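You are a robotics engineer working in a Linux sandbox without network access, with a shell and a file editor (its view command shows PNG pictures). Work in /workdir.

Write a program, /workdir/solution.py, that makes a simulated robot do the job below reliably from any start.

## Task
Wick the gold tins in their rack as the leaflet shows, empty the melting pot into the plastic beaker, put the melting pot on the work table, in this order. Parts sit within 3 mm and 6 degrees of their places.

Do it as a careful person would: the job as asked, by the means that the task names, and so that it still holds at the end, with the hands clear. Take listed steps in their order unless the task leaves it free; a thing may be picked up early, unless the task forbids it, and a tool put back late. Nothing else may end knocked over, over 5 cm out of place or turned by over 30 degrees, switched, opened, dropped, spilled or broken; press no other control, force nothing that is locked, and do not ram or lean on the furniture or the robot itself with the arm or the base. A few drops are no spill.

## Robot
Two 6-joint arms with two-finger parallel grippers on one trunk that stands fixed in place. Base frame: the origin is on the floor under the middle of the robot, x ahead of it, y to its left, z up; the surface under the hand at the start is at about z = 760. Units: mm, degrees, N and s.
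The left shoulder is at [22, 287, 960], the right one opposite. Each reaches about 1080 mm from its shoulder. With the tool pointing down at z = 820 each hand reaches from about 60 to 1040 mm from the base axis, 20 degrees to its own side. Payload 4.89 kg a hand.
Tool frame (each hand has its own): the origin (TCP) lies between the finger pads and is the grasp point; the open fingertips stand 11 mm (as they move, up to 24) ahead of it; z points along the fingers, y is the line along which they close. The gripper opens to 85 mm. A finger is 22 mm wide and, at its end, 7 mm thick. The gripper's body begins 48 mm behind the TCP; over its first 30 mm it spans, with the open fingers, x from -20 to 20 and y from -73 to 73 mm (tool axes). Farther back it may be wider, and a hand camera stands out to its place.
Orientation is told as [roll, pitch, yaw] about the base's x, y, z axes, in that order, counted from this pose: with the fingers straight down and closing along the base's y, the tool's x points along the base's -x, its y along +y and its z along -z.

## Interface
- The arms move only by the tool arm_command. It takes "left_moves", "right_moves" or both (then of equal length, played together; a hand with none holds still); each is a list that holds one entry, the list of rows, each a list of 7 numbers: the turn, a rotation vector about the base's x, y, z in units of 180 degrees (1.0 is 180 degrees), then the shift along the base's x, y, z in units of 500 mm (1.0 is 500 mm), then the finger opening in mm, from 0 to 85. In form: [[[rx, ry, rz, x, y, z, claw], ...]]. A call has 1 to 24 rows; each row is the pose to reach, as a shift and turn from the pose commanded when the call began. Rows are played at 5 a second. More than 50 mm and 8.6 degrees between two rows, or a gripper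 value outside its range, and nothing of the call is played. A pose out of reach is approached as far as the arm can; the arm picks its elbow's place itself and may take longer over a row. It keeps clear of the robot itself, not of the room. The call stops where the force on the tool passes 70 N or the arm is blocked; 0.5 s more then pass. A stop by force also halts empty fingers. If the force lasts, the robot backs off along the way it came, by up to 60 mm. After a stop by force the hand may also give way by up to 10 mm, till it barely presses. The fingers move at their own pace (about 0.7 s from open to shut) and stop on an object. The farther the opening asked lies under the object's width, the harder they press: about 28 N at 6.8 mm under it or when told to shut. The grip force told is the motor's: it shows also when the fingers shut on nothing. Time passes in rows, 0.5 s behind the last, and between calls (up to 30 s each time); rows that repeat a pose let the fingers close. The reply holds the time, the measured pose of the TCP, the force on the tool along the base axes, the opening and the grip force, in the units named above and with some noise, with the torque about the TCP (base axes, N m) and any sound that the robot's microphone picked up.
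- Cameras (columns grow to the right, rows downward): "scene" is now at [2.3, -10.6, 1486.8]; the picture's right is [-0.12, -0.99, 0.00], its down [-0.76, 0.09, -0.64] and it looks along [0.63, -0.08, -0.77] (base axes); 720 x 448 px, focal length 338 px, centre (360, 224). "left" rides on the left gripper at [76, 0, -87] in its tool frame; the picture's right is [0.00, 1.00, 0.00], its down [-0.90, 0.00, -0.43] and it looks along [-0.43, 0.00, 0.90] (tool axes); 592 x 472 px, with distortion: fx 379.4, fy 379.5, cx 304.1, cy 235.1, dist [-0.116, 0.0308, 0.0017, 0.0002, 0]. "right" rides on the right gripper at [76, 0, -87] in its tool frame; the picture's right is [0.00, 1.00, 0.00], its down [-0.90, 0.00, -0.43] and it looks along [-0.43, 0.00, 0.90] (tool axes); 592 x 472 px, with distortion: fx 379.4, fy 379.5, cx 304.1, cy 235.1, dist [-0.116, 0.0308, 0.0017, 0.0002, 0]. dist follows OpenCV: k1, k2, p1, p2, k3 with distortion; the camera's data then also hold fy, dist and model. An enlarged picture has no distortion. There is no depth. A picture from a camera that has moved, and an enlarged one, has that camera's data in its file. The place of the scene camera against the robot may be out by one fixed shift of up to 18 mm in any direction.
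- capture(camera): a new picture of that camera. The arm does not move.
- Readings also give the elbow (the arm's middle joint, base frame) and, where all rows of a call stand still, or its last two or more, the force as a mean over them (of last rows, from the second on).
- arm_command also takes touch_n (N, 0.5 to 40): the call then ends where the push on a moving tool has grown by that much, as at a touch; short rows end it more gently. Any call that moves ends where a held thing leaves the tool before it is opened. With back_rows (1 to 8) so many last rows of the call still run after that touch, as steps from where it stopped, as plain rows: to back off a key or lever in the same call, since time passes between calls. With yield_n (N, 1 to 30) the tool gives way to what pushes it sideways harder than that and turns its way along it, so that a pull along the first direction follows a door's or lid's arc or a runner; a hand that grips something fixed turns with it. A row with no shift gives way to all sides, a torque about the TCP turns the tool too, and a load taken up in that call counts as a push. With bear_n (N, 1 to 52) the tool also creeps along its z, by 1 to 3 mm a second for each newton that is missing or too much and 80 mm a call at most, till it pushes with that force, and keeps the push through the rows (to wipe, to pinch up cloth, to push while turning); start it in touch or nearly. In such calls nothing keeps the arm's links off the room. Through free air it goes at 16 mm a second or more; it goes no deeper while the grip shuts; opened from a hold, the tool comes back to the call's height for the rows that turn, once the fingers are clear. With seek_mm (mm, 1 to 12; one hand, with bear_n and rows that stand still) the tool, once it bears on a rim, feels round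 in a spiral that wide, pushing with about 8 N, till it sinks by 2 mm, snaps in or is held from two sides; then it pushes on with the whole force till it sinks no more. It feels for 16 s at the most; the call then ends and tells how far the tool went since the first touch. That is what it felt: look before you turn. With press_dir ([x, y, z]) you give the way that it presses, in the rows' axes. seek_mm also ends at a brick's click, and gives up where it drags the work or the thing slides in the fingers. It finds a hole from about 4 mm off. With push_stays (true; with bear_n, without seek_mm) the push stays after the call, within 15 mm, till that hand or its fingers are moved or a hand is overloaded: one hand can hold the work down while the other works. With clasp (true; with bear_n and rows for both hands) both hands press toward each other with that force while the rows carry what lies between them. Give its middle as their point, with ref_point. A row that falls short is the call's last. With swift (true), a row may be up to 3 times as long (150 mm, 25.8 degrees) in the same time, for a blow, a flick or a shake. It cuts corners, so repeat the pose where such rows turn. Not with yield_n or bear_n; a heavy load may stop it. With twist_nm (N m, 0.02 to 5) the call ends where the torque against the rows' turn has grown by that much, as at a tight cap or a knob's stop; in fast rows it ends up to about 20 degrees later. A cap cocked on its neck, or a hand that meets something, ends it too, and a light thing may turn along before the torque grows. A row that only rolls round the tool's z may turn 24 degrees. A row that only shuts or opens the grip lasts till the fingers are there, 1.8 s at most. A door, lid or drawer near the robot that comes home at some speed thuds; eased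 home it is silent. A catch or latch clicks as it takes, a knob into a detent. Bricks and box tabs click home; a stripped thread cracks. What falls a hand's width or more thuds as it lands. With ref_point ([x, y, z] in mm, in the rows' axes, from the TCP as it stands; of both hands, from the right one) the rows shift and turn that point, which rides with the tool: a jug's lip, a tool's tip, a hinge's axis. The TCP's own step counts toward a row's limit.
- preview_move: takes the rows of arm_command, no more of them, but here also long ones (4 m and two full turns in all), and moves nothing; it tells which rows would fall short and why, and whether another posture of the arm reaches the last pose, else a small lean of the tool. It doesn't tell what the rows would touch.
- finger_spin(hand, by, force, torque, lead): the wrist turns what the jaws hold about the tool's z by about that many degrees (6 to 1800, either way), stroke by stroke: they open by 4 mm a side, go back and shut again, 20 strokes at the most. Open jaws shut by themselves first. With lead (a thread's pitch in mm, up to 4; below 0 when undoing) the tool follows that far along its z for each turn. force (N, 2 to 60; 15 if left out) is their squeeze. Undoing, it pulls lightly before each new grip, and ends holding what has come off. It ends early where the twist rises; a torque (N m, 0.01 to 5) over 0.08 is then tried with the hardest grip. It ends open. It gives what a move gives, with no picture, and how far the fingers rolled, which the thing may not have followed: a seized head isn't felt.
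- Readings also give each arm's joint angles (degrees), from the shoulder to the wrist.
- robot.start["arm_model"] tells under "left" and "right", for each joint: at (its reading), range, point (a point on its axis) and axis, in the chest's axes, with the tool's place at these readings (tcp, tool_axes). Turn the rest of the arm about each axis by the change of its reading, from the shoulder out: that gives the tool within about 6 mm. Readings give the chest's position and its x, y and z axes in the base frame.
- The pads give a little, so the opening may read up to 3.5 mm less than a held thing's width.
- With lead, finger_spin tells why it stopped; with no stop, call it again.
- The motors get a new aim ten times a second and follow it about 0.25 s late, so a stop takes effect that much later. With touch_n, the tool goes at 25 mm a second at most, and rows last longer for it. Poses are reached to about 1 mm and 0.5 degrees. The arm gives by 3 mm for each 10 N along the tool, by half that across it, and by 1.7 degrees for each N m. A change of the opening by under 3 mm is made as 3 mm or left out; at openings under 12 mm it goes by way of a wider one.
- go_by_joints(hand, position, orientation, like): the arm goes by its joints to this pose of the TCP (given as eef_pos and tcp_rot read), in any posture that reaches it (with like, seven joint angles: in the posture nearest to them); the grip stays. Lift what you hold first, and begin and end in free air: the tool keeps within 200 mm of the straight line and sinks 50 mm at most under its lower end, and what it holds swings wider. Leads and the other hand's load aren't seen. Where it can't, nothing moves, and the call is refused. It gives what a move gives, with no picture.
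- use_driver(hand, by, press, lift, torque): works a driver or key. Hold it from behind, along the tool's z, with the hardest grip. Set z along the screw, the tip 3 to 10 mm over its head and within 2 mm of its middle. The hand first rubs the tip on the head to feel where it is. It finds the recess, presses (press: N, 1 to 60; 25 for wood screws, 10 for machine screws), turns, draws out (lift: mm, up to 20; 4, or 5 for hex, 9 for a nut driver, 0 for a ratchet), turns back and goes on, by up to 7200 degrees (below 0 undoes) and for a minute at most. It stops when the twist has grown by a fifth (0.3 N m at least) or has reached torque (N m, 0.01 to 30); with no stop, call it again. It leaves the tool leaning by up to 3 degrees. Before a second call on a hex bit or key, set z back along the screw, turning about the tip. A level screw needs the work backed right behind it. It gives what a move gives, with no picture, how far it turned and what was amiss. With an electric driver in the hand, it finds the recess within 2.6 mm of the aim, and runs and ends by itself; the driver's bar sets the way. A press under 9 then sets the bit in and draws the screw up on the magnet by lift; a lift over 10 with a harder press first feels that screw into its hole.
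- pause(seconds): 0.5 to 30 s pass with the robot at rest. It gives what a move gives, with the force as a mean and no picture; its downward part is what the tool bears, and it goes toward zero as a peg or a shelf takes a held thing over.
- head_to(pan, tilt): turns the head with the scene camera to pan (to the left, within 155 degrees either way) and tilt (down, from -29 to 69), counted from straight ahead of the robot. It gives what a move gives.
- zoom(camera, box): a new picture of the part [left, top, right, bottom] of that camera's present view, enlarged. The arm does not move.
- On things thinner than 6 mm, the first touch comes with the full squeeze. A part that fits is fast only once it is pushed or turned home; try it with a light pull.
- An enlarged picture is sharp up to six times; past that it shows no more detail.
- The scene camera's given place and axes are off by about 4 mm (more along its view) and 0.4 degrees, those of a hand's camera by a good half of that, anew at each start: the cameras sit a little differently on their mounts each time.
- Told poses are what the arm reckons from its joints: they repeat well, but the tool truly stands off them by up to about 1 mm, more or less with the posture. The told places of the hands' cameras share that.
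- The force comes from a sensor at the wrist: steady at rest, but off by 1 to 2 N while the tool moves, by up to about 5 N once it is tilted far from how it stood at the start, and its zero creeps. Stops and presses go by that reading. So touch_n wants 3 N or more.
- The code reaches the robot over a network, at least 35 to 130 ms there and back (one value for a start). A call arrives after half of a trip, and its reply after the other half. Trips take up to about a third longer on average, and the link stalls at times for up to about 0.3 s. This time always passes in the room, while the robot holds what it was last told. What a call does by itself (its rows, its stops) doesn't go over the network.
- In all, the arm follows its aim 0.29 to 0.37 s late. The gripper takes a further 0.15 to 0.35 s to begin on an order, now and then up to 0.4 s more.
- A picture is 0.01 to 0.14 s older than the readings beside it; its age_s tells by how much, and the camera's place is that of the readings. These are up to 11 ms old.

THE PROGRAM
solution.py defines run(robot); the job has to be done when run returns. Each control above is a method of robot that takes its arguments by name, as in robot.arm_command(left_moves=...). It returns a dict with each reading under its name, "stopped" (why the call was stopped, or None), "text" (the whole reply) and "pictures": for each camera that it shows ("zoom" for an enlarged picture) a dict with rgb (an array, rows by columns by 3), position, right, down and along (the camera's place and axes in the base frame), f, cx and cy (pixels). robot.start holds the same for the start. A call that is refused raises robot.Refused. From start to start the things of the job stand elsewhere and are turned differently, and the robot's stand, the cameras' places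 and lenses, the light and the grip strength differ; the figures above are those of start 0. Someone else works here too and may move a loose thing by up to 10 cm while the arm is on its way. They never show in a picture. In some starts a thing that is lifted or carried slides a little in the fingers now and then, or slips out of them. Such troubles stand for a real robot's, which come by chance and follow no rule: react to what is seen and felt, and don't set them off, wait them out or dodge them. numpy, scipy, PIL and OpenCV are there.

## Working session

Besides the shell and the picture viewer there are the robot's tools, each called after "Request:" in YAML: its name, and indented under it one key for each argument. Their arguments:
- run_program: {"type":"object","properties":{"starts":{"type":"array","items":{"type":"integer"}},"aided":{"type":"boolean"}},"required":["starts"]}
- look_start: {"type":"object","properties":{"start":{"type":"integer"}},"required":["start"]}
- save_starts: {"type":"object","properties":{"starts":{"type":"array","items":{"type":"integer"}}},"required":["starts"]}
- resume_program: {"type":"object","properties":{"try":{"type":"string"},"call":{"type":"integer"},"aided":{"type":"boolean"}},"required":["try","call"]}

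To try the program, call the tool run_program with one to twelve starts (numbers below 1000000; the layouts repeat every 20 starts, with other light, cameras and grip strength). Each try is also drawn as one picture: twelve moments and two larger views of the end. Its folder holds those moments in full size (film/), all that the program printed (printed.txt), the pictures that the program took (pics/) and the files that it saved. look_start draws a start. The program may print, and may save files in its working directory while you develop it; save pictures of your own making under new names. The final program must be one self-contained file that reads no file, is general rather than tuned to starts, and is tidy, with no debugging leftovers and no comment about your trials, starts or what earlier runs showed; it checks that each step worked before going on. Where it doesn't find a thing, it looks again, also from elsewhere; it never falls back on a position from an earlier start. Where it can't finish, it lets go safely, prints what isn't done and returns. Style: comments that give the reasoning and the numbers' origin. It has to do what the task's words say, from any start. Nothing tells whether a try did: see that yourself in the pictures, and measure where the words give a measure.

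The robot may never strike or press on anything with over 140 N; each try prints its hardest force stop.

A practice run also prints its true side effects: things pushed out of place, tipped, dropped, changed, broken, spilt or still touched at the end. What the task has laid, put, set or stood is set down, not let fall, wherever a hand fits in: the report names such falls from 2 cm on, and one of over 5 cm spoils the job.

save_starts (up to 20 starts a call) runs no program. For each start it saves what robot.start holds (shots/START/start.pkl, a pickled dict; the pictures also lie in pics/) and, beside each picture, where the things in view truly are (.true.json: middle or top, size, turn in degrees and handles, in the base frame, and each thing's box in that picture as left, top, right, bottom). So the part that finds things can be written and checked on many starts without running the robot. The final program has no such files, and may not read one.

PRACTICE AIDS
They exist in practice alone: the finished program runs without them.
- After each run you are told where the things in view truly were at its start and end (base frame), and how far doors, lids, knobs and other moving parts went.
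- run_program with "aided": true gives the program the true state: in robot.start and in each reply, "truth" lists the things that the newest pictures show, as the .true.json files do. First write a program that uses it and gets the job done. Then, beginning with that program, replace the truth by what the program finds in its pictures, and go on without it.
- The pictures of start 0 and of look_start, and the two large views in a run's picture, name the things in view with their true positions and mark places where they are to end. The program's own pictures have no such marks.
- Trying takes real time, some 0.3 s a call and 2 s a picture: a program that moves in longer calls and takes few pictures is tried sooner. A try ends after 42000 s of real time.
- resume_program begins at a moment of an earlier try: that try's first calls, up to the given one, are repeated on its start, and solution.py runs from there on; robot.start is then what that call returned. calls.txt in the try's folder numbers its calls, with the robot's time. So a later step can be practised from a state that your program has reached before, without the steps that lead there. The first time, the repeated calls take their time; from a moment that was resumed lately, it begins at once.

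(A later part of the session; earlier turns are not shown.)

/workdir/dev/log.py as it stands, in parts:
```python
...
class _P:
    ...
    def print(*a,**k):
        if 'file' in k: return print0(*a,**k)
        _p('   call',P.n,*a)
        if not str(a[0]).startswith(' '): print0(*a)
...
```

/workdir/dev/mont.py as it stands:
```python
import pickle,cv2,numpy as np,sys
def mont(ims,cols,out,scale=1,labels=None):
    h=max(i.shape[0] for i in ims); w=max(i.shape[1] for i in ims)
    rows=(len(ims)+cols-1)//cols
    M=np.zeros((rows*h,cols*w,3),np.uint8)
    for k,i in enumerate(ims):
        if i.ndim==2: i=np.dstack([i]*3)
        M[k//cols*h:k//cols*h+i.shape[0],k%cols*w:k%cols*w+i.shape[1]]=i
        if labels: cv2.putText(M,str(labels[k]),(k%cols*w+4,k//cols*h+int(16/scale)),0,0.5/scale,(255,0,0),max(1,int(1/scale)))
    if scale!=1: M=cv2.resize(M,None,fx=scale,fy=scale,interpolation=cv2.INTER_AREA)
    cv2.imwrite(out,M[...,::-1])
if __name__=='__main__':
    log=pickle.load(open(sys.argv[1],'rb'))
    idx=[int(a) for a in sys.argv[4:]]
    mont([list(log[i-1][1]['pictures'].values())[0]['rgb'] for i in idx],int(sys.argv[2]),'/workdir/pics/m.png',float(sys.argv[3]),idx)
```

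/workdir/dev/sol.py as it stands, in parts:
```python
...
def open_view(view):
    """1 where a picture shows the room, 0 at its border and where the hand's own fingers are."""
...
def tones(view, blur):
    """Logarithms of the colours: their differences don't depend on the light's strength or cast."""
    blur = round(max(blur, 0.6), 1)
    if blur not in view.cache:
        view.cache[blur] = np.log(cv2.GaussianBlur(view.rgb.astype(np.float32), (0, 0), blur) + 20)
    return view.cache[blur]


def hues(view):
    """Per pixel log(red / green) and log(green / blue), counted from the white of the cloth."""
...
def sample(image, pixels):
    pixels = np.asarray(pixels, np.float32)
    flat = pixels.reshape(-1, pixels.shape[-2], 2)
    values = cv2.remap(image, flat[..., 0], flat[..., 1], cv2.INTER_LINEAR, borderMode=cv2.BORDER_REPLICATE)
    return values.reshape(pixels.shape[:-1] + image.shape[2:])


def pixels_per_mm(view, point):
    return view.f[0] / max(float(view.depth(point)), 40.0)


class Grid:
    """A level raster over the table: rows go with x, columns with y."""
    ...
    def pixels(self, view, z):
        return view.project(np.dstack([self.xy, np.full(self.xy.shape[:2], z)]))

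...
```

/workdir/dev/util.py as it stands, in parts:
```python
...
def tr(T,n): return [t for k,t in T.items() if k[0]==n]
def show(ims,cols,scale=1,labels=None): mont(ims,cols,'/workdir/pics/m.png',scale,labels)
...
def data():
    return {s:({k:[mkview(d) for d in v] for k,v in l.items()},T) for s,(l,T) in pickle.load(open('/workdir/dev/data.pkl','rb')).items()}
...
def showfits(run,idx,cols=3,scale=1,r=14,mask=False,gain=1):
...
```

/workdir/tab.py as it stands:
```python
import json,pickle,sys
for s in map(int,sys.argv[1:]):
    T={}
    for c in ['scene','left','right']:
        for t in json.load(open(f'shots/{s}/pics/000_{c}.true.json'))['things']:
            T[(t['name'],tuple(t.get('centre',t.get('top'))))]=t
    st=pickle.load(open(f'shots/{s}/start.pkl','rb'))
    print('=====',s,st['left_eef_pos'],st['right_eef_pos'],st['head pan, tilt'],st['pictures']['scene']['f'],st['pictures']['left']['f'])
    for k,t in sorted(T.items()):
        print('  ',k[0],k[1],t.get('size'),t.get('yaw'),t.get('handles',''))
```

```bash
cd /workdir/dev && python3 -c "
from util import *
showfits('016_start2',[15,17,18,19,20,21],3,1)
" ; cat ../runs/016_start2/printed.txt | tail -5; cat ../runs/016_start2/calls.txt | sed -n 25,60p | cut -c1-220; cd ..; python3 tab.py 2 0
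```

```text
ble(f"the {kind.name} won't go into its place")
<run_path>.Trouble: the tin won't go into its place

25 59.7 s arm_command
26 61.0 s arm_command
27 62.3 s arm_command
28 65.5 s arm_command
29 68.0 s arm_command
30 70.3 s arm_command
31 70.4 s zoom
32 73.4 s arm_command
33 73.5 s capture
34 74.4 s zoom
35 76.5 s arm_command
36 77.8 s arm_command
37 79.1 s arm_command
38 80.4 s arm_command
39 82.3 s arm_command
40 85.0 s arm_command
41 86.3 s arm_command
42 86.4 s capture
43 86.5 s zoom
44 88.7 s arm_command
45 90.0 s arm_command
46 91.3 s arm_command
47 92.6 s arm_command
48 94.4 s arm_command
49 97.1 s arm_command
50 98.4 s arm_command
51 98.5 s capture
52 98.6 s zoom
53 100.8 s arm_command
54 102.1 s arm_command
55 103.4 s arm_command
56 104.7 s arm_command
57 106.7 s arm_command
58 109.4 s arm_command
59 110.7 s arm_command
60 110.8 s capture
===== 2 [546.2, 126.3, 1158.0] [473.0, -392.1, 1183.4] [-1.0, 48.4] 269.3 379.4
   gold tealight tin (400.0, 41.0, 773.0) [38.0, 38.0, 19.0] -93.0 
   gold tealight tin (403.0, 113.0, 773.0) [38.0, 38.0, 19.0] -93.0 
   gold tealight tin (482.0, 117.0, 773.0) [38.0, 38.0, 19.0] -7.0 
   gold tealight tin (484.0, 30.0, 773.0) [38.0, 38.0, 19.0] -35.0 
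   melting pot (793.0, 225.0, 864.0) [124.0, 289.0, 65.0] -103.0 [[710.0, 244.0, 891.0]]
   plastic beaker (602.0, 47.0, 805.0) [73.0, 71.0, 91.0] -24.0 
   tabbed wick (360.0, -401.0, 780.0) [15.0, 15.0, 40.0] -155.0 
   tabbed wick (361.0, -346.0, 780.0) [15.0, 15.0, 40.0] 150.0 
   tabbed wick (541.0, -419.0, 780.0) [15.0, 15.0, 40.0] -138.0 
   tabbed wick (541.0, -310.0, 780.0) [15.0, 15.0, 40.0] 57.0 
   tin board (437.0, 75.0, 764.0) [160.0, 160.0, 8.0] -93.0 
   wick bar (455.0, -335.0, 779.0) [164.0, 16.0, 8.0] -90.0 
   wick bar (505.0, -335.0, 779.0) [164.0, 16.0, 8.0] -90.0 
   wick board (450.0, -335.0, 767.0) [180.0, 160.0, 15.0] -90.0 
   wicking rack (457.0, -124.0, 790.0) [172.0, 116.0, 61.0] -77.0 
   work table (765.0, -423.0, 760.0) [1225.0, 870.0] -90.0 
===== 0 [542.7, 140.2, 1144.5] [557.6, -435.8, 1165.2] [-6.8, 50.4] 337.7 379.4
   gold tealight tin (419.0, 44.0, 773.0) [38.0, 38.0, 19.0] -90.0 
   gold tealight tin (432.0, 132.0, 773.0) [38.0, 38.0, 19.0] -157.0 
   gold tealight tin (491.0, 116.0, 773.0) [38.0, 38.0, 19.0] -90.0 
   gold tealight tin (512.0, 23.0, 773.0) [38.0, 38.0, 19.0] -125.0 
   melting pot (760.0, 220.0, 864.0) [124.0, 289.0, 65.0] -110.0 [[680.0, 249.0, 891.0]]
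   plastic beaker (740.0, 40.0, 816.0) [73.0, 71.0, 91.0] 63.0 
   tabbed wick (359.0, -425.0, 780.0) [15.0, 15.0, 40.0] -7.0 
   tabbed wick (360.0, -296.0, 780.0) [15.0, 15.0, 40.0] 105.0 
   tabbed wick (362.0, -381.0, 780.0) [15.0, 15.0, 40.0] 40.0 
   tabbed wick (540.0, -317.0, 780.0) [15.0, 15.0, 40.0] -88.0 
   tin board (455.0, 80.0, 764.0) [160.0, 160.0, 8.0] -90.0 
   wick bar (455.0, -335.0, 779.0) [164.0, 16.0, 8.0] -90.0 
   wick bar (505.0, -335.0, 779.0) [164.0, 16.0, 8.0] -90.0 
   wicking leaflet (526.0, -664.0, 893.0) [420.0, 193.0, 265.0] -81.0 
   wicking rack (471.0, -126.0, 790.0) [172.0, 116.0, 61.0] 137.0 
   work table (765.0, -422.0, 760.0) [1225.0, 870.0] -90.0 
```

View /workdir/pics/m.png

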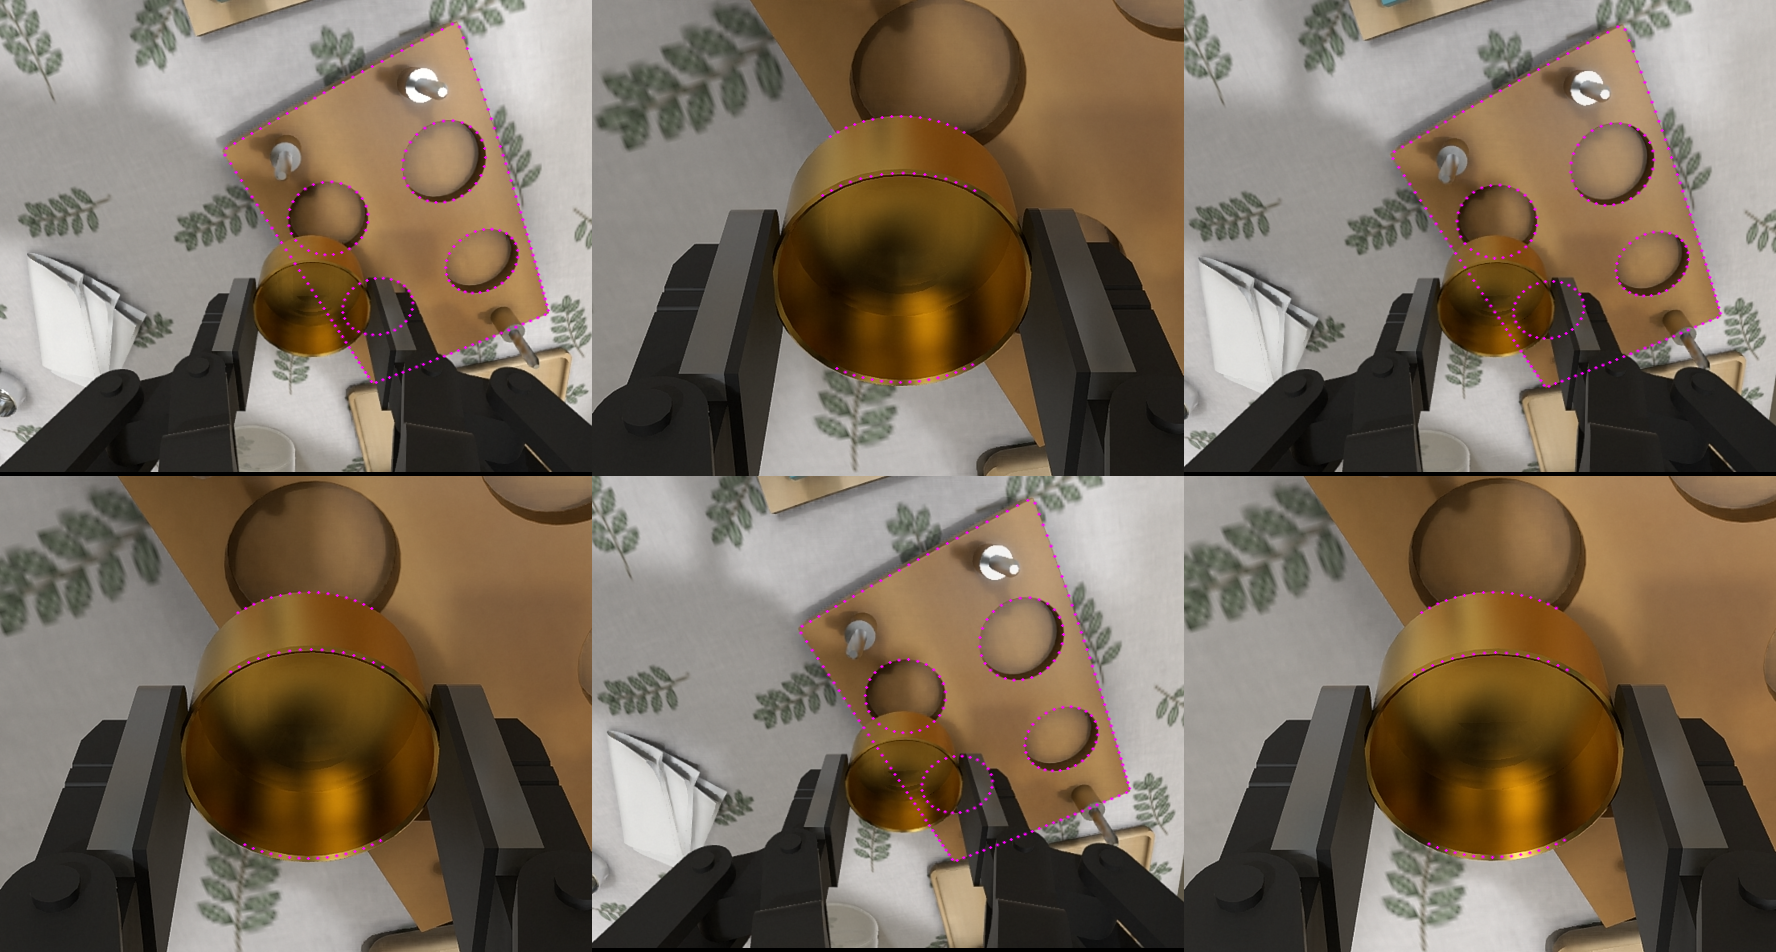

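```bash
cd /workdir; ls runs dev; for r in runs/00[5-9]*; do echo $r; done; tail -60 runs/009*/solution.py | cut -c1-200
```

```text
dev:
ba.py
cal.py
cal0.pkl
cal2.py
data.pkl
exp1.py
gather.py
hand.py
lib0.py
log.py
m2.py
m3.py
meas.py
mont.py
sol.py
t1.py
t10.py
t2.py
t3.py
t4.py
t5.py
t6.py
t7.py
t8.py
t9.py
util.py

runs:
002_start1
003_start0
004_start0
005_start0
006_start0
007_start0
008_start0
009_start0
010_start22
010_start26
011_start24
011_start25
011_start27
011_start29
011_start32
011_start33
011_start35
011_start37
012_start0
013_start0
014_start0
014_start2
015_start0
015_start2
016_start0
016_start2
runs/005_start0
runs/006_start0
runs/007_start0
runs/008_start0
runs/009_start0
        R=ori(yaw,-(tilt-25.56))
        al=R@np.array([-np.sin(CAM_T),0,np.cos(CAM_T)])
        c=np.array(target)-al*dist
        return s.move(c-R@CAM_P,R)
    def shot(s,box=None):
        r=s.robot.capture(camera=s.name) if box is None else s.robot.zoom(camera=s.name,box=box)
        r=dict(r); r['tcp']=(s.p.copy(),s.R.copy())
        return r
def truth(robot,name):
    return [t for t in robot.start['truth'] if t['name']==name]
def rz(a): return Rot.from_euler('z',a,degrees=True).as_matrix()
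def rax(v,a): return Rot.from_rotvec(np.array(v)*np.radians(a)).as_matrix()
def rpy(R): return [float(a) for a in Rot.from_matrix(R@DOWN).as_euler('xyz',degrees=True)]
def fk(m,q):
    R=np.eye(3); t=np.array([0,0,960.]); A=[];P=[]
    for a,p,d in zip(np.array(m['axis']),np.array(m['point']),np.array(q)-m['at']):
        A.append(R@a); P.append(R@p+t)
        r=rax(a,d); t=t+R@(p-r@p); R=R@r
    return R@m['tcp']+t,R@np.array(m['tool_axes']).T,np.array(A),np.array(P)
def ik(m,p,R,q):
    q=np.array(q,float)
    for i in range(100):
        p0,R0,A,P=fk(m,q)
        e=np.r_[(p-p0)/300,Rot.from_matrix(R@R0.T).as_rotvec()]
        if np.abs(e).max()<1e-4: return q
        J=np.vstack([np.cross(A,p0-P).T/300,A.T])
        d=np.linalg.solve(J.T@J+1e-3*np.eye(7),J.T@e); d*=min(1,.3/np.abs(d).max())
        q+=np.degrees(d)
def path(A,poses,**kw):
    for i in range(0,len(poses),24):
        rows=[[*map(float,Rot.from_matrix(R@A.R.T).as_rotvec()/np.pi),*map(float,(p-A.p)/500),A.claw] for p,R in poses[i:i+24]]
        r=A.read(A.robot.arm_command(**{A.name+'_moves':[rows]},**kw))
        if r['stopped']: print('STOP',r['stopped']); break
    return r
def run(robot):
    np.set_printoptions(precision=2,suppress=True)
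    A=Arm(robot,'right')
    cp,cR=A.p.copy(),A.R.copy()
    def go(p,R,n,hold=0,claw=85,show=True,**kw):
        nonlocal cp,cR
        d=np.array(p)-cp; w=Rot.from_matrix(R@cR.T).as_rotvec()
        rows=[[*map(float,w*k/n/np.pi),*map(float,d*k/n/500),claw] for k in list(range(1,n+1))+[n]*hold]
        r=A.read(robot.arm_command(right_moves=[rows],**kw)); cp,cR=np.array(p,float),R
        e=lambda:np.r_[A.p-cp,np.degrees(Rot.from_matrix(A.R@cR.T).as_rotvec())]
        e1=e(); 
        if r['stopped']: print(r['stopped'],A.p,A.F,A.opening); cp,cR=A.p.copy(),A.R.copy()
        elif show:
            A.read(robot.pause(seconds=.5)); e2=e(); A.read(robot.pause(seconds=1.5)); print(np.round(d,1),n,e1,e2,e())
    P=np.array([620,-290,860.])
    go(P,ori(),14)
    for d,n in [([0,0,-20],3),([0,0,20],3),([1,0,0],1),([.5,0,0],1),([-.5,0,0],1),([-.5,0,0],1),([-1,0,0],1),([0,.5,0],1),([0,.5,0],1),([0,-.5,0],1),([0,-1,0],1),([0,0,-20],10),([0,0,-20],10),([0,0,40
        go(cp+d,cR,n)
    for y in [40,40.5,40,39.5,0]: go(cp,ori(y),6)
    go(P,ori(),6)
    for o in [85,60,44,36,20,12,0]:
        go([620,-290,795],ori(),4,4,o,False)
        go([620,-290,765],ori(),20,0,o,False,touch_n=3)
        A.read(robot.pause(seconds=.5)); print('  rest',A.p,A.F)
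    for o in [20,14,12,10,8,5,2,0,5,8,11,14]:
        go([620,-290,820],ori(),2,5,o,False); print(o,A.opening,A.grip,end=' | ')
```

```bash
cd /workdir/dev && python3 -c "
from util import *
showfits('016_start0',[34,35,38,39,40,41],3,1)
" ; cd ..; python3 tab.py $(seq 0 19) | grep -E "tabbed" | awk '{print $5}' | sort | uniq -c;  python3 tab.py $(seq 0 19) | grep -E "melting pot|beaker|rack|=====" | cut -c1-110 | awk '{printf "%s ", $0; if (/rack/) print ""}' | sed -E 's/\[[^]]*\]//g; s/ +/ /g'
```

```text
     57 780.0)
     23 784.0)
===== 0 337.7 379.4 melting pot (760.0, 220.0, 864.0) -110.0 ] plastic beaker (740.0, 40.0, 816.0) 63.0 wicking rack (471.0, -126.0, 790.0) 137.0 
===== 1 312.5 379.4 melting pot (882.0, 424.0, 864.0) -109.0 ] plastic beaker (794.0, 249.0, 816.0) 132.0 wicking rack (647.0, 95.0, 790.0) 89.0 
===== 2 269.3 379.4 melting pot (793.0, 225.0, 864.0) -103.0 ] plastic beaker (602.0, 47.0, 805.0) -24.0 wicking rack (457.0, -124.0, 790.0) -77.0 
===== 3 273.9 379.4 melting pot (750.0, 332.0, 864.0) -100.0 ] plastic beaker (590.0, 139.0, 805.0) -131.0 wicking rack (443.0, -15.0, 790.0) -89.0 
===== 4 272.8 379.4 melting pot (876.0, 326.0, 864.0) -106.0 ] plastic beaker (733.0, 152.0, 805.0) 167.0 wicking rack (606.0, -53.0, 790.0) 13.0 
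===== 5 315.5 379.4 melting pot (713.0, 373.0, 864.0) -110.0 ] plastic beaker (528.0, 195.0, 805.0) 103.0 wicking rack (404.0, 29.0, 790.0) 48.0 
===== 6 353.9 379.4 melting pot (732.0, 224.0, 864.0) -109.0 ] plastic beaker (614.0, 31.0, 810.0) 43.0 wicking rack (440.0, -134.0, 790.0) -173.0 
===== 7 356.2 379.4 melting pot (819.0, 370.0, 864.0) -110.0 ] plastic beaker (742.0, 174.0, 816.0) 115.0 wicking rack (577.0, 39.0, 790.0) -86.0 
===== 8 339.8 379.4 melting pot (731.0, 275.0, 864.0) -104.0 ] plastic beaker (688.0, 100.0, 816.0) -118.0 wicking rack (469.0, -72.0, 790.0) -73.0 
===== 9 284.6 379.4 melting pot (839.0, 220.0, 864.0) -101.0 ] plastic beaker (635.0, 44.0, 805.0) -78.0 wicking rack (601.0, -120.0, 790.0) -95.0 
===== 10 325.8 379.4 melting pot (820.0, 378.0, 864.0) -107.0 ] plastic beaker (673.0, 162.0, 816.0) 164.0 wicking rack (541.0, 11.0, 790.0) -6.0 
===== 11 314.9 379.4 melting pot (832.0, 324.0, 864.0) -109.0 ] plastic beaker (698.0, 150.0, 805.0) -37.0 wicking rack (535.0, -16.0, 790.0) 165.0 
===== 12 325.2 379.4 melting pot (684.0, 320.0, 864.0) -105.0 ] plastic beaker (585.0, 121.0, 810.0) 88.0 wicking rack (421.0, -15.0, 790.0) -171.0 
===== 13 287.3 379.4 melting pot (824.0, 224.0, 864.0) -108.0 ] plastic beaker (691.0, 26.0, 805.0) 139.0 wicking rack (530.0, -109.0, 790.0) -101.0 
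===== 14 297.2 379.4 melting pot (732.0, 324.0, 864.0) -109.0 ] plastic beaker (594.0, 129.0, 805.0) 57.0 wicking rack (401.0, -23.0, 790.0) -86.0 
===== 15 354.7 379.4 melting pot (721.0, 322.0, 864.0) -110.0 ] plastic beaker (635.0, 116.0, 816.0) 5.0 wicking rack (440.0, -12.0, 790.0) -81.0 
===== 16 351.5 379.4 melting pot (787.0, 423.0, 864.0) -101.0 ] plastic beaker (602.0, 244.0, 805.0) 145.0 wicking rack (471.0, 80.0, 790.0) 141.0 
===== 17 360.2 379.4 melting pot (850.0, 427.0, 864.0) -101.0 ] plastic beaker (620.0, 337.0, 805.0) -177.0 wicking rack (571.0, 81.0, 790.0) 170.0 
===== 18 342.0 379.4 melting pot (813.0, 381.0, 864.0) -105.0 ] plastic beaker (678.0, 152.0, 805.0) -115.0 wicking rack (509.0, 33.0, 790.0) -91.0 
===== 19 311.0 379.4 melting pot (781.0, 375.0, 864.0) -100.0 ] plastic beaker (664.0, 215.0, 805.0) 97.0 wicking rack (466.0, 33.0, 790.0) -128.0 
```

View /workdir/pics/m.png

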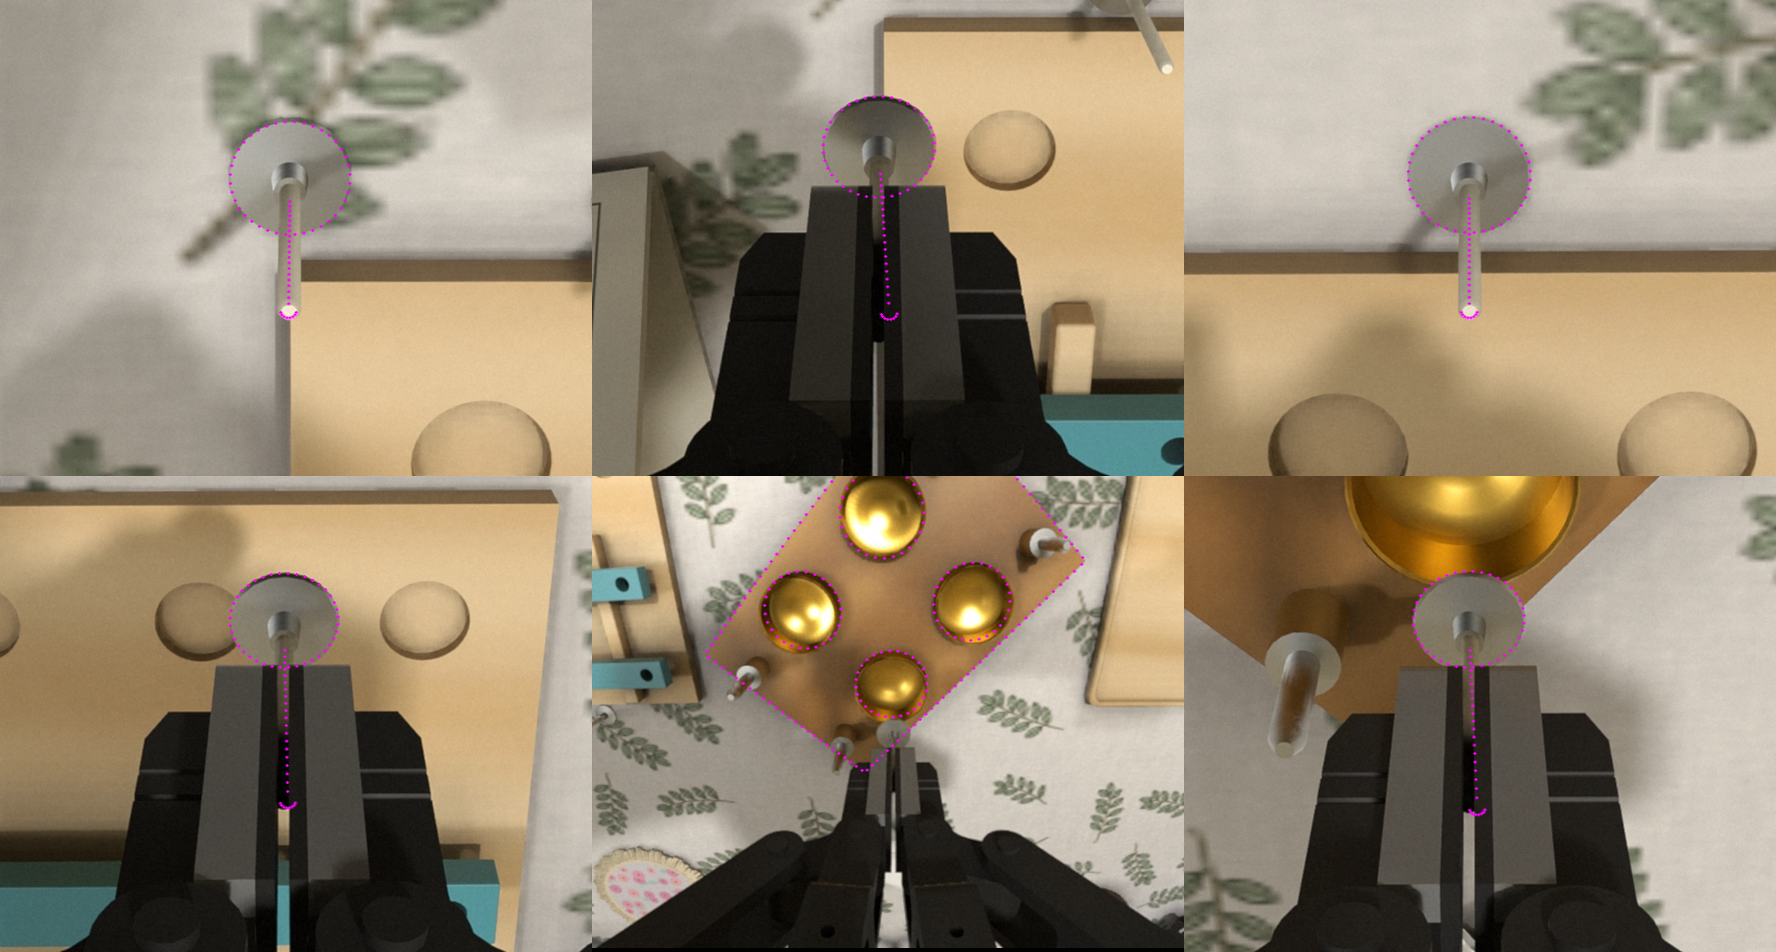

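```bash
cd /workdir; sed -n '/^def run/,$p' runs/008_start0/solution.py | cut -c1-230; cat runs/008_start0/printed.txt | cut -c1-200 | head -40; sed -n '/^def run/,$p' runs/007_start0/solution.py | cut -c1-230 | head -50
```

```text
def run(robot):
    L,R=Arm(robot,'left'),Arm(robot,'right')
    log=[]
    def rec(tag,A,box=None):
        A.read(robot.pause(seconds=1))
        r=A.shot(box); log.append((tag,r)); print(len(log),tag,A.p,A.r[A.name+'_tcp_rot'],A.F,A.M,A.opening,A.grip)
    def sc(p):
        c=robot.start['pictures']['scene']; q=np.array(p)-c['position']; z=q@c['along']
        u,v=c['cx']+c['f']*(q@c['right'])/z,c['cy']+c['f']*(q@c['down'])/z
        log.append(('s',robot.zoom(camera='scene',box=[u-80,v-50,u+80,v+50])))
    pot=truth(robot,'melting pot')[0]; bk=truth(robot,'plastic beaker')[0]
    yaw=pot['yaw']+90; e=rz(yaw)[:,0]; c=np.array([*pot['centre'][:2],891.5])+46*e
    TILT=63
    G=rz(yaw)@rax([0,1,0],-TILT)@ori(180)
    g=c-e*102-G[:,2]*4.5
    m=robot.start['arm_model']['left']
    pre=g+[0,0,100]-e*60
    q=ik(m,pre,G,[0,0,0,110,0,-90,0])
    r=L.read(robot.go_by_joints(hand='left',position=list(map(float,pre)),orientation=rpy(G),like=list(map(float,q))))
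    rec('pre',L)
    L.move(g+[0,0,40],G,claw=55); rec('pre',L)
    r=L.move(g,G,step=4,touch_n=3); print(r['stopped']); rec('at',L); sc(g)
    L.move(claw=0,hold=6); rec('grip',L)
    L.move(g+[0,0,10],G,step=2); rec('lift',L)
    L.move(g+[0,0,70],G,step=6); rec('lift',L); sc(g+[60,0,50])
    B=np.array([*bk['centre'][:2],bk['foot_top_z'][1]])
    lip=G.T@(c+rz(yaw)@[0,-62,1]-g)
    y2=-15
    def pose(roll):
        Rr=rz(y2)@rax([1,0,0],roll)@rz(-yaw)@G
        h=np.interp(roll,[0,40,60,80,120],[80,45,28,20,18])
        return B+rz(y2)@[0,10,h]-Rr@lip,Rr
    p,Rr=pose(0); L.move(p,Rr,step=8,turn=2); rec('over',L)
    a=0
    for b in [35,45,55,60,65,70,75,80,90,100,115]:
        path(L,[pose(t) for t in np.linspace(a,b,int((b-a)/(2 if b<=35 else .7)))[1:]]); a=b
        rec('roll%d'%b,L)
    path(L,[pose(t) for t in np.linspace(a,0,30)[1:]]); rec('back',L)
    y3=0; P=np.array([630,200,760+59.5])
    Rr=rz(y3-yaw)@G; p=P+rz(y3-yaw)@(g-c)
    L.move(p+[0,0,130],Rr,step=15,turn=3); L.move(p+[0,0,25],Rr,step=15); rec('above',L)
    r=L.move(p-[0,0,5],Rr,step=1.5,touch_n=3); print(r['stopped']); rec('down',L)
    L.move(claw=55,hold=6); rec('open',L)
    L.move(L.p+[0,0,50],step=10); rec('away',L); sc(P); sc(B)
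    pickle.dump(log,open('log.pkl','wb'))
1 pre [647.5 261.1 993.9] [-0.2, 63.0, 159.7] [ 0.6 -1.9 -3.8] [-0.02 -0.49  0.26] 85.2 0.0
2 pre [703.5 240.5 932.7] [-0.2, 63.0, 159.7] [ 0.1 -1.4 -4.1] [-0.06 -0.57  0.22] 55.2 0.0
None
3 at [703.7 240.3 893.9] [0.6, 63.1, 160.8] [ 0.8 -1.  -3.7] [-0.05 -0.47  0.15] 55.2 0.1
5 grip [703.7 240.4 893.9] [0.6, 63.1, 160.8] [ 0.5 -1.4 -4. ] [-0.04 -0.53  0.22] 34.1 27.3
6 lift [703.  240.6 903.2] [-0.4, 62.8, 159.9] [ 0.  -1.8 -4.2] [-0.02 -0.46  0.23] 34.1 27.8
7 lift [704.3 240.8 963.9] [0.3, 63.2, 160.0] [ 0.5 -1.3 -6.9] [-0.01 -0.4   0.17] 34.1 27.1
9 over [655.7 136.8 942.8] [-0.5, 62.8, 164.6] [ 0.6 -0.3 -6.2] [-0.01 -0.29  0.08] 34.1 27.7
10 roll35 [653.6 126.1 948.2] [-56.8, 47.2, 116.6] [ 0.7 -1.1 -6.5] [ 0.11 -0.36  0.21] 34.1 27.8
11 roll45 [651.1 118.  947.3] [-65.5, 38.8, 111.1] [ 0.3 -0.1 -5.5] [ 0.08 -0.32  0.1 ] 34.1 27.5
12 roll55 [649.  110.7 945.1] [-72.5, 30.7, 106.5] [-0.4 -0.8 -5.4] [ 0.12 -0.44  0.18] 34.1 27.7
13 roll60 [647.9 106.1 944.5] [-75.6, 26.5, 105.6] [ 0.1  0.2 -6.1] [ 0.12 -0.53  0.06] 34.1 27.6
14 roll65 [647.  101.9 944.5] [-77.7, 22.2, 104.3] [-0.4  0.4 -5.9] [ 0.12 -0.57  0.01] 34.1 27.5
15 roll70 [645.3  96.5 944.2] [-80.7, 17.6, 103.3] [-0.2  0.3 -6.2] [ 0.16 -0.63  0.05] 34.1 27.5
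16 roll75 [644.1  91.5 944.3] [-83.1, 13.6, 103.0] [-0.6  0.6 -5.3] [ 0.12 -0.52 -0.02] 34.1 27.3
17 roll80 [642.6  86.6 943.7] [-85.4, 8.9, 102.5] [-0.9 -0.1 -6.1] [ 0.16 -0.64  0.08] 34.1 26.7
18 roll90 [640.4  76.4 943.3] [-89.9, -0.2, 101.8] [-0.8  0.7 -5.9] [ 0.16 -0.6  -0.03] 34.1 27.3
19 roll100 [636.8  64.9 941.4] [-94.8, -8.6, 102.3] [-0.7  0.4 -6.2] [ 0.18 -0.63  0.  ] 34.1 27.0
20 roll115 [632.6  51.  937.2] [-102.3, -21.9, 104.7] [-1.8  0.8 -3.3] [ 0.11 -0.97 -0.12] 33.5 26.1
STOP stopped in row 6 (left hand): the held thing left the tool; the commanded pose is now the measured one
21 back [638.9  70.9 942.1] [-92.0, -5.1, 101.7] [-0.9 -0.5 -5. ] [ 0.18 -0.77  0.12] 0.0 21.6
22 above [524.2 200.7 846.8] [0.5, 63.2, -179.5] [ 0.2 -0.1 -3.3] [ 0.02 -0.48  0.08] 0.0 21.5
None
23 down [524.2 200.2 816.4] [-0.4, 62.9, 179.7] [-0.1 -0.4 -3. ] [ 0.04 -0.45  0.11] 0.0 21.7
24 open [524.2 200.2 816.4] [-0.4, 62.9, 179.7] [ 0.1 -0.7 -3.1] [ 0.07 -0.46  0.15] 55.2 0.1
25 away [523.5 200.3 866.6] [-0.4, 62.9, 179.7] [ 0.  -1.2 -3.4] [ 0.1  -0.51  0.21] 55.2 0.1
def run(robot):
    L,R=Arm(robot,'left'),Arm(robot,'right')
    log=[]
    def rec(tag,A,box=None):
        A.read(robot.pause(seconds=.5))
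        r=A.shot(box); log.append((tag,r)); print(len(log),tag,A.p,A.r[A.name+'_tcp_rot'],A.q,A.F,A.M,A.opening,A.grip)
    def sc(p):
        c=robot.start['pictures']['scene']; q=np.array(p)-c['position']; z=q@c['along']
        u,v=c['cx']+c['f']*(q@c['right'])/z,c['cy']+c['f']*(q@c['down'])/z
        log.append(('s',robot.zoom(camera='scene',box=[u-80,v-50,u+80,v+50])))
    pot=truth(robot,'melting pot')[0]; bk=truth(robot,'plastic beaker')[0]
    yaw=pot['yaw']+90; e=rz(yaw)[:,0]; c=np.array([*pot['centre'][:2],891.5])+46*e
    TILT=60
    G=rz(yaw)@rax([0,1,0],-TILT)@ori(180)
    g=c-e*157-G[:,2]*4.5
    m=robot.start['arm_model']['left']
    pre=g-G[:,2]*60+[0,0,100]
    q=ik(m,pre,G,[0,0,0,110,0,-90,0]); print(q)
    r=L.read(robot.go_by_joints(hand='left',position=list(map(float,pre)),orientation=rpy(G),like=list(map(float,q)))); print(r['stopped'])
    rec('pre',L)
    L.move(g-G[:,2]*60,G,claw=55); rec('pre',L)
    L.move(g,G,step=10); rec('at',L); sc(g)
    L.move(claw=0,hold=6); rec('grip',L)
    L.move(g+[0,0,10],G,step=2); rec('lift',L)
    L.move(g+[0,0,70],G,step=6); rec('lift',L); sc(g+[60,0,50])
    B=np.array([*bk['centre'][:2],bk['foot_top_z'][1]])
    # lip in the tool frame
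    lip=G.T@(c+rz(yaw)@[0,-62,3]-g)
    y2=-15
    def pose(roll):
        Rr=rz(y2)@rax([1,0,0],roll)@rz(-yaw)@G
        h=np.interp(roll,[0,40,60,80,120],[75,45,25,15,12])
        return B+rz(y2)@[0,12,h]-Rr@lip,Rr
    p,Rr=pose(0); L.move(p,Rr,step=8,turn=2); rec('over',L)
    a=0
    for b in [45,55,60,65,70,75,80,90,100,115]:
        path(L,[pose(t) for t in np.linspace(a,b,int((b-a)/(2 if b<=45 else .7)))[1:]]); a=b
        rec('roll%d'%b,L); sc(B)
    path(L,[pose(t) for t in np.linspace(a,0,30)[1:]]); rec('back',L)
    y3=0; P=np.array([630,200,760+59.5])
    Rr=rz(y3-yaw)@G; p=P+rz(y3-yaw)@(g-c)
    L.move(p+[0,0,130],Rr,step=15,turn=3); L.move(p+[0,0,20],Rr,step=15); rec('above',L)
    r=L.move(p-[0,0,5],Rr,step=1.5,touch_n=3); print(r['stopped']); rec('down',L)
    L.move(claw=55,hold=6); rec('open',L)
    L.move(L.p-Rr[:,2]*80,step=10); rec('away',L); sc(P)
    pickle.dump(log,open('log.pkl','wb'))
```

View /workdir/runs/008_start0/film.png

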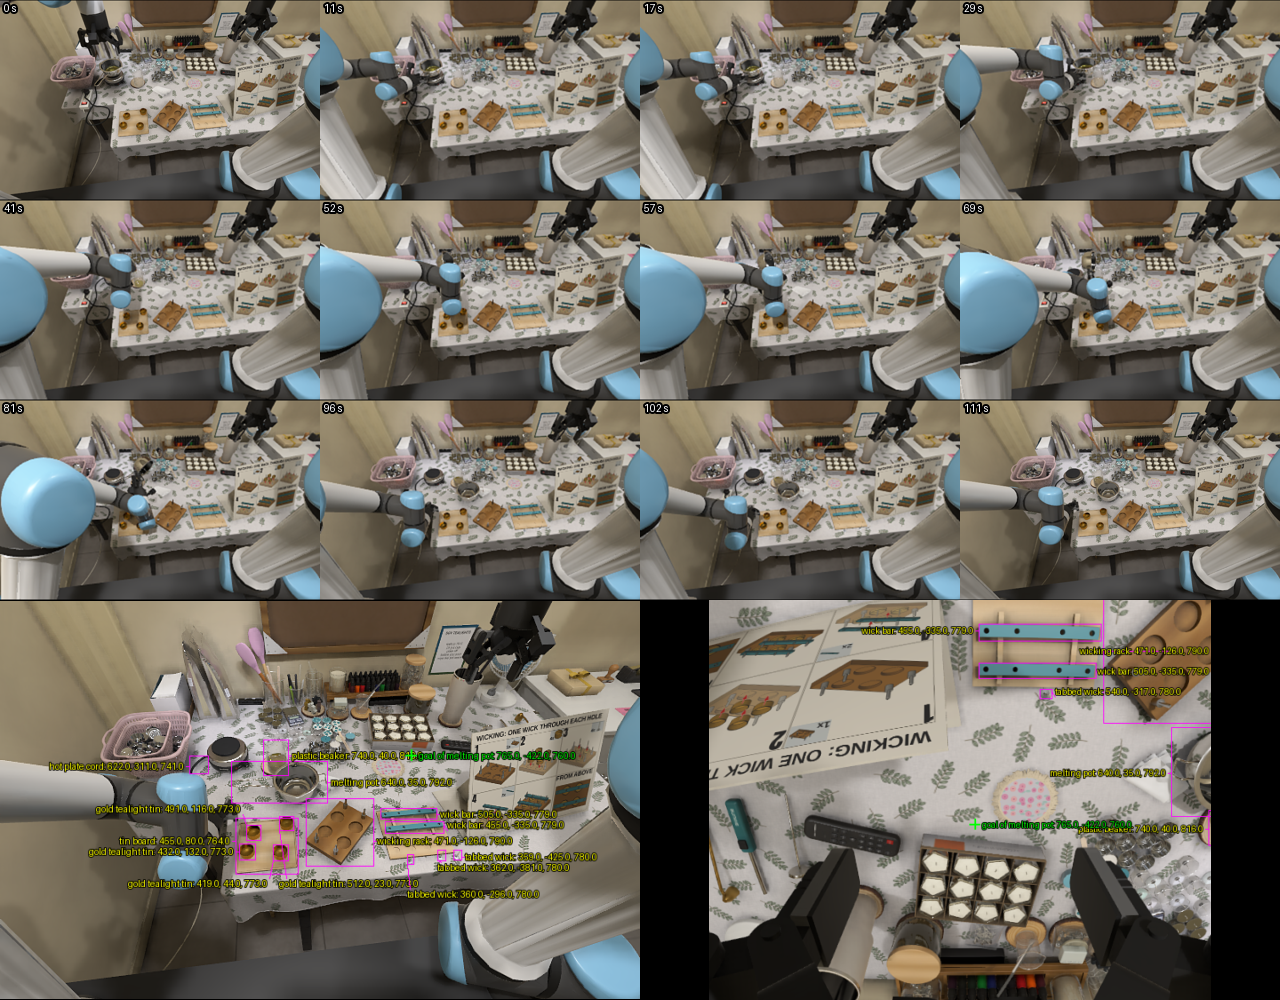

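```bash
cd /workdir/dev && cat > t11.py <<'E'
from util import *
D=data(); ims=[]
for s in list(D)[:6]:
    L,T=D[s]; rack=np.array(tr(T,'wicking rack')[0]['centre'])
    vs=L['free']; print(s,len(vs),[ (v.eye-rack).round() for v in vs])
    g=Grid(rack+[150,-30,0],(210,290),1.0)
    v=vs[0]; im=sample(v.rgb,g.pixels(v,760)); m=sample(open_view(v),g.pixels(v,760))
    ims.append((im*m[...,None]).astype(np.uint8)[::-1,::-1])
show(ims,3,1)
E
python3 t11.py
```

```text
22 2 [array([ 28.,   5., 316.]), array([-100.,  -53.,  255.])]
26 2 [array([ 24.,   1., 317.]), array([-104.,  -59.,  255.])]
24 2 [array([ 28.,   5., 315.]), array([-101.,  -55.,  253.])]
25 2 [array([ 27.,   6., 313.]), array([-101.,  -54.,  251.])]
27 2 [array([ 31.,   5., 313.]), array([-98., -53., 253.])]
29 2 [array([ 29.,   6., 314.]), array([-100.,  -53.,  252.])]
```

View /workdir/pics/m.png

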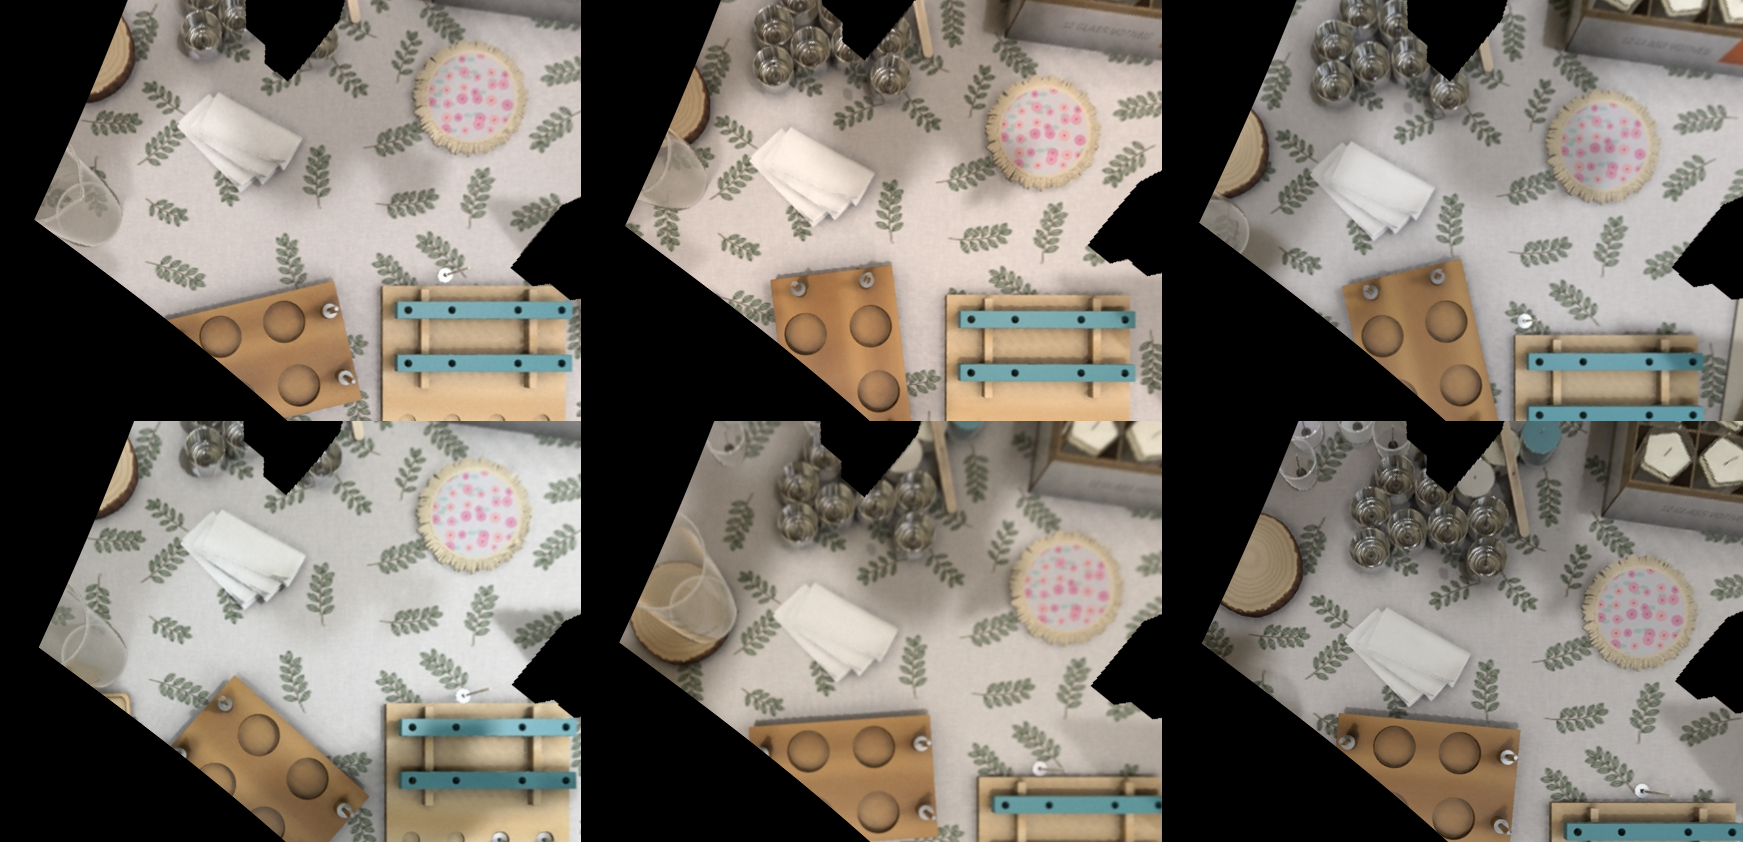

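```bash
cd /workdir
cd dev && cat > t11.py <<'E'
from util import *
def bare_cloth(views, grid, table):
    votes = seen = leaves = 0
    disc = cv2.getStructuringElement(cv2.MORPH_ELLIPSE, (int(18 / grid.cell) | 1,) * 2)
    for view in views:
        pixels = grid.pixels(view, table)
        image = sample(tones(view, 0.6 * grid.cell * pixels_per_mm(view, np.r_[grid.middle, table])), pixels)
        visible = cv2.erode(sample(open_view(view), pixels), disc) > 0.99
        light = image.mean(-1)
        leaf = cv2.morphologyEx(light, cv2.MORPH_BLACKHAT, cv2.getStructuringElement(cv2.MORPH_ELLIPSE, (int(26 / grid.cell) | 1,) * 2)) > 0.15
        hue = sample(hues(view), pixels)
        green = leaf & (hue[..., 0] < -0.03) & (hue[..., 1] > 0.08)
        green = cv2.morphologyEx(green.astype(np.uint8), cv2.MORPH_OPEN, np.ones((2, 2), np.uint8))
        printed = cv2.dilate(green, cv2.getStructuringElement(cv2.MORPH_ELLIPSE, (int(30 / grid.cell) | 1,) * 2)) > 0
        edges = np.hypot(cv2.Sobel(light, cv2.CV_32F, 1, 0), cv2.Sobel(light, cv2.CV_32F, 0, 1)) / 8 / grid.cell
        foreign = ~printed & ((edges > 0.012) | (np.abs(hue).max(-1) > 0.15))
        votes, seen, leaves = votes + (foreign & visible), seen + visible, leaves + green * visible
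    return votes, seen, leaves
D=data(); ims=[]
for s in list(D)[:9]:
    L,T=D[s]; rack=np.array(tr(T,'wicking rack')[0]['centre'])
    vs=L['free']
    g=Grid(rack+[150,-30,0],(210,290),1.5)
    votes,seen,leaves=bare_cloth(vs,g,760)
    v=vs[0]; im=sample(v.rgb,g.pixels(v,760)).copy()
    im[leaves>0]=(0,200,0); im[(votes>=seen)&(seen>0)]=(255,0,0); im[(votes>0)&(votes<seen)]=(255,160,0); im[seen==0]=0
    ims.append(im[::-1,::-1])
show(ims,3,1.5)
E
python3 t11.py
```

```text
(no output)
```

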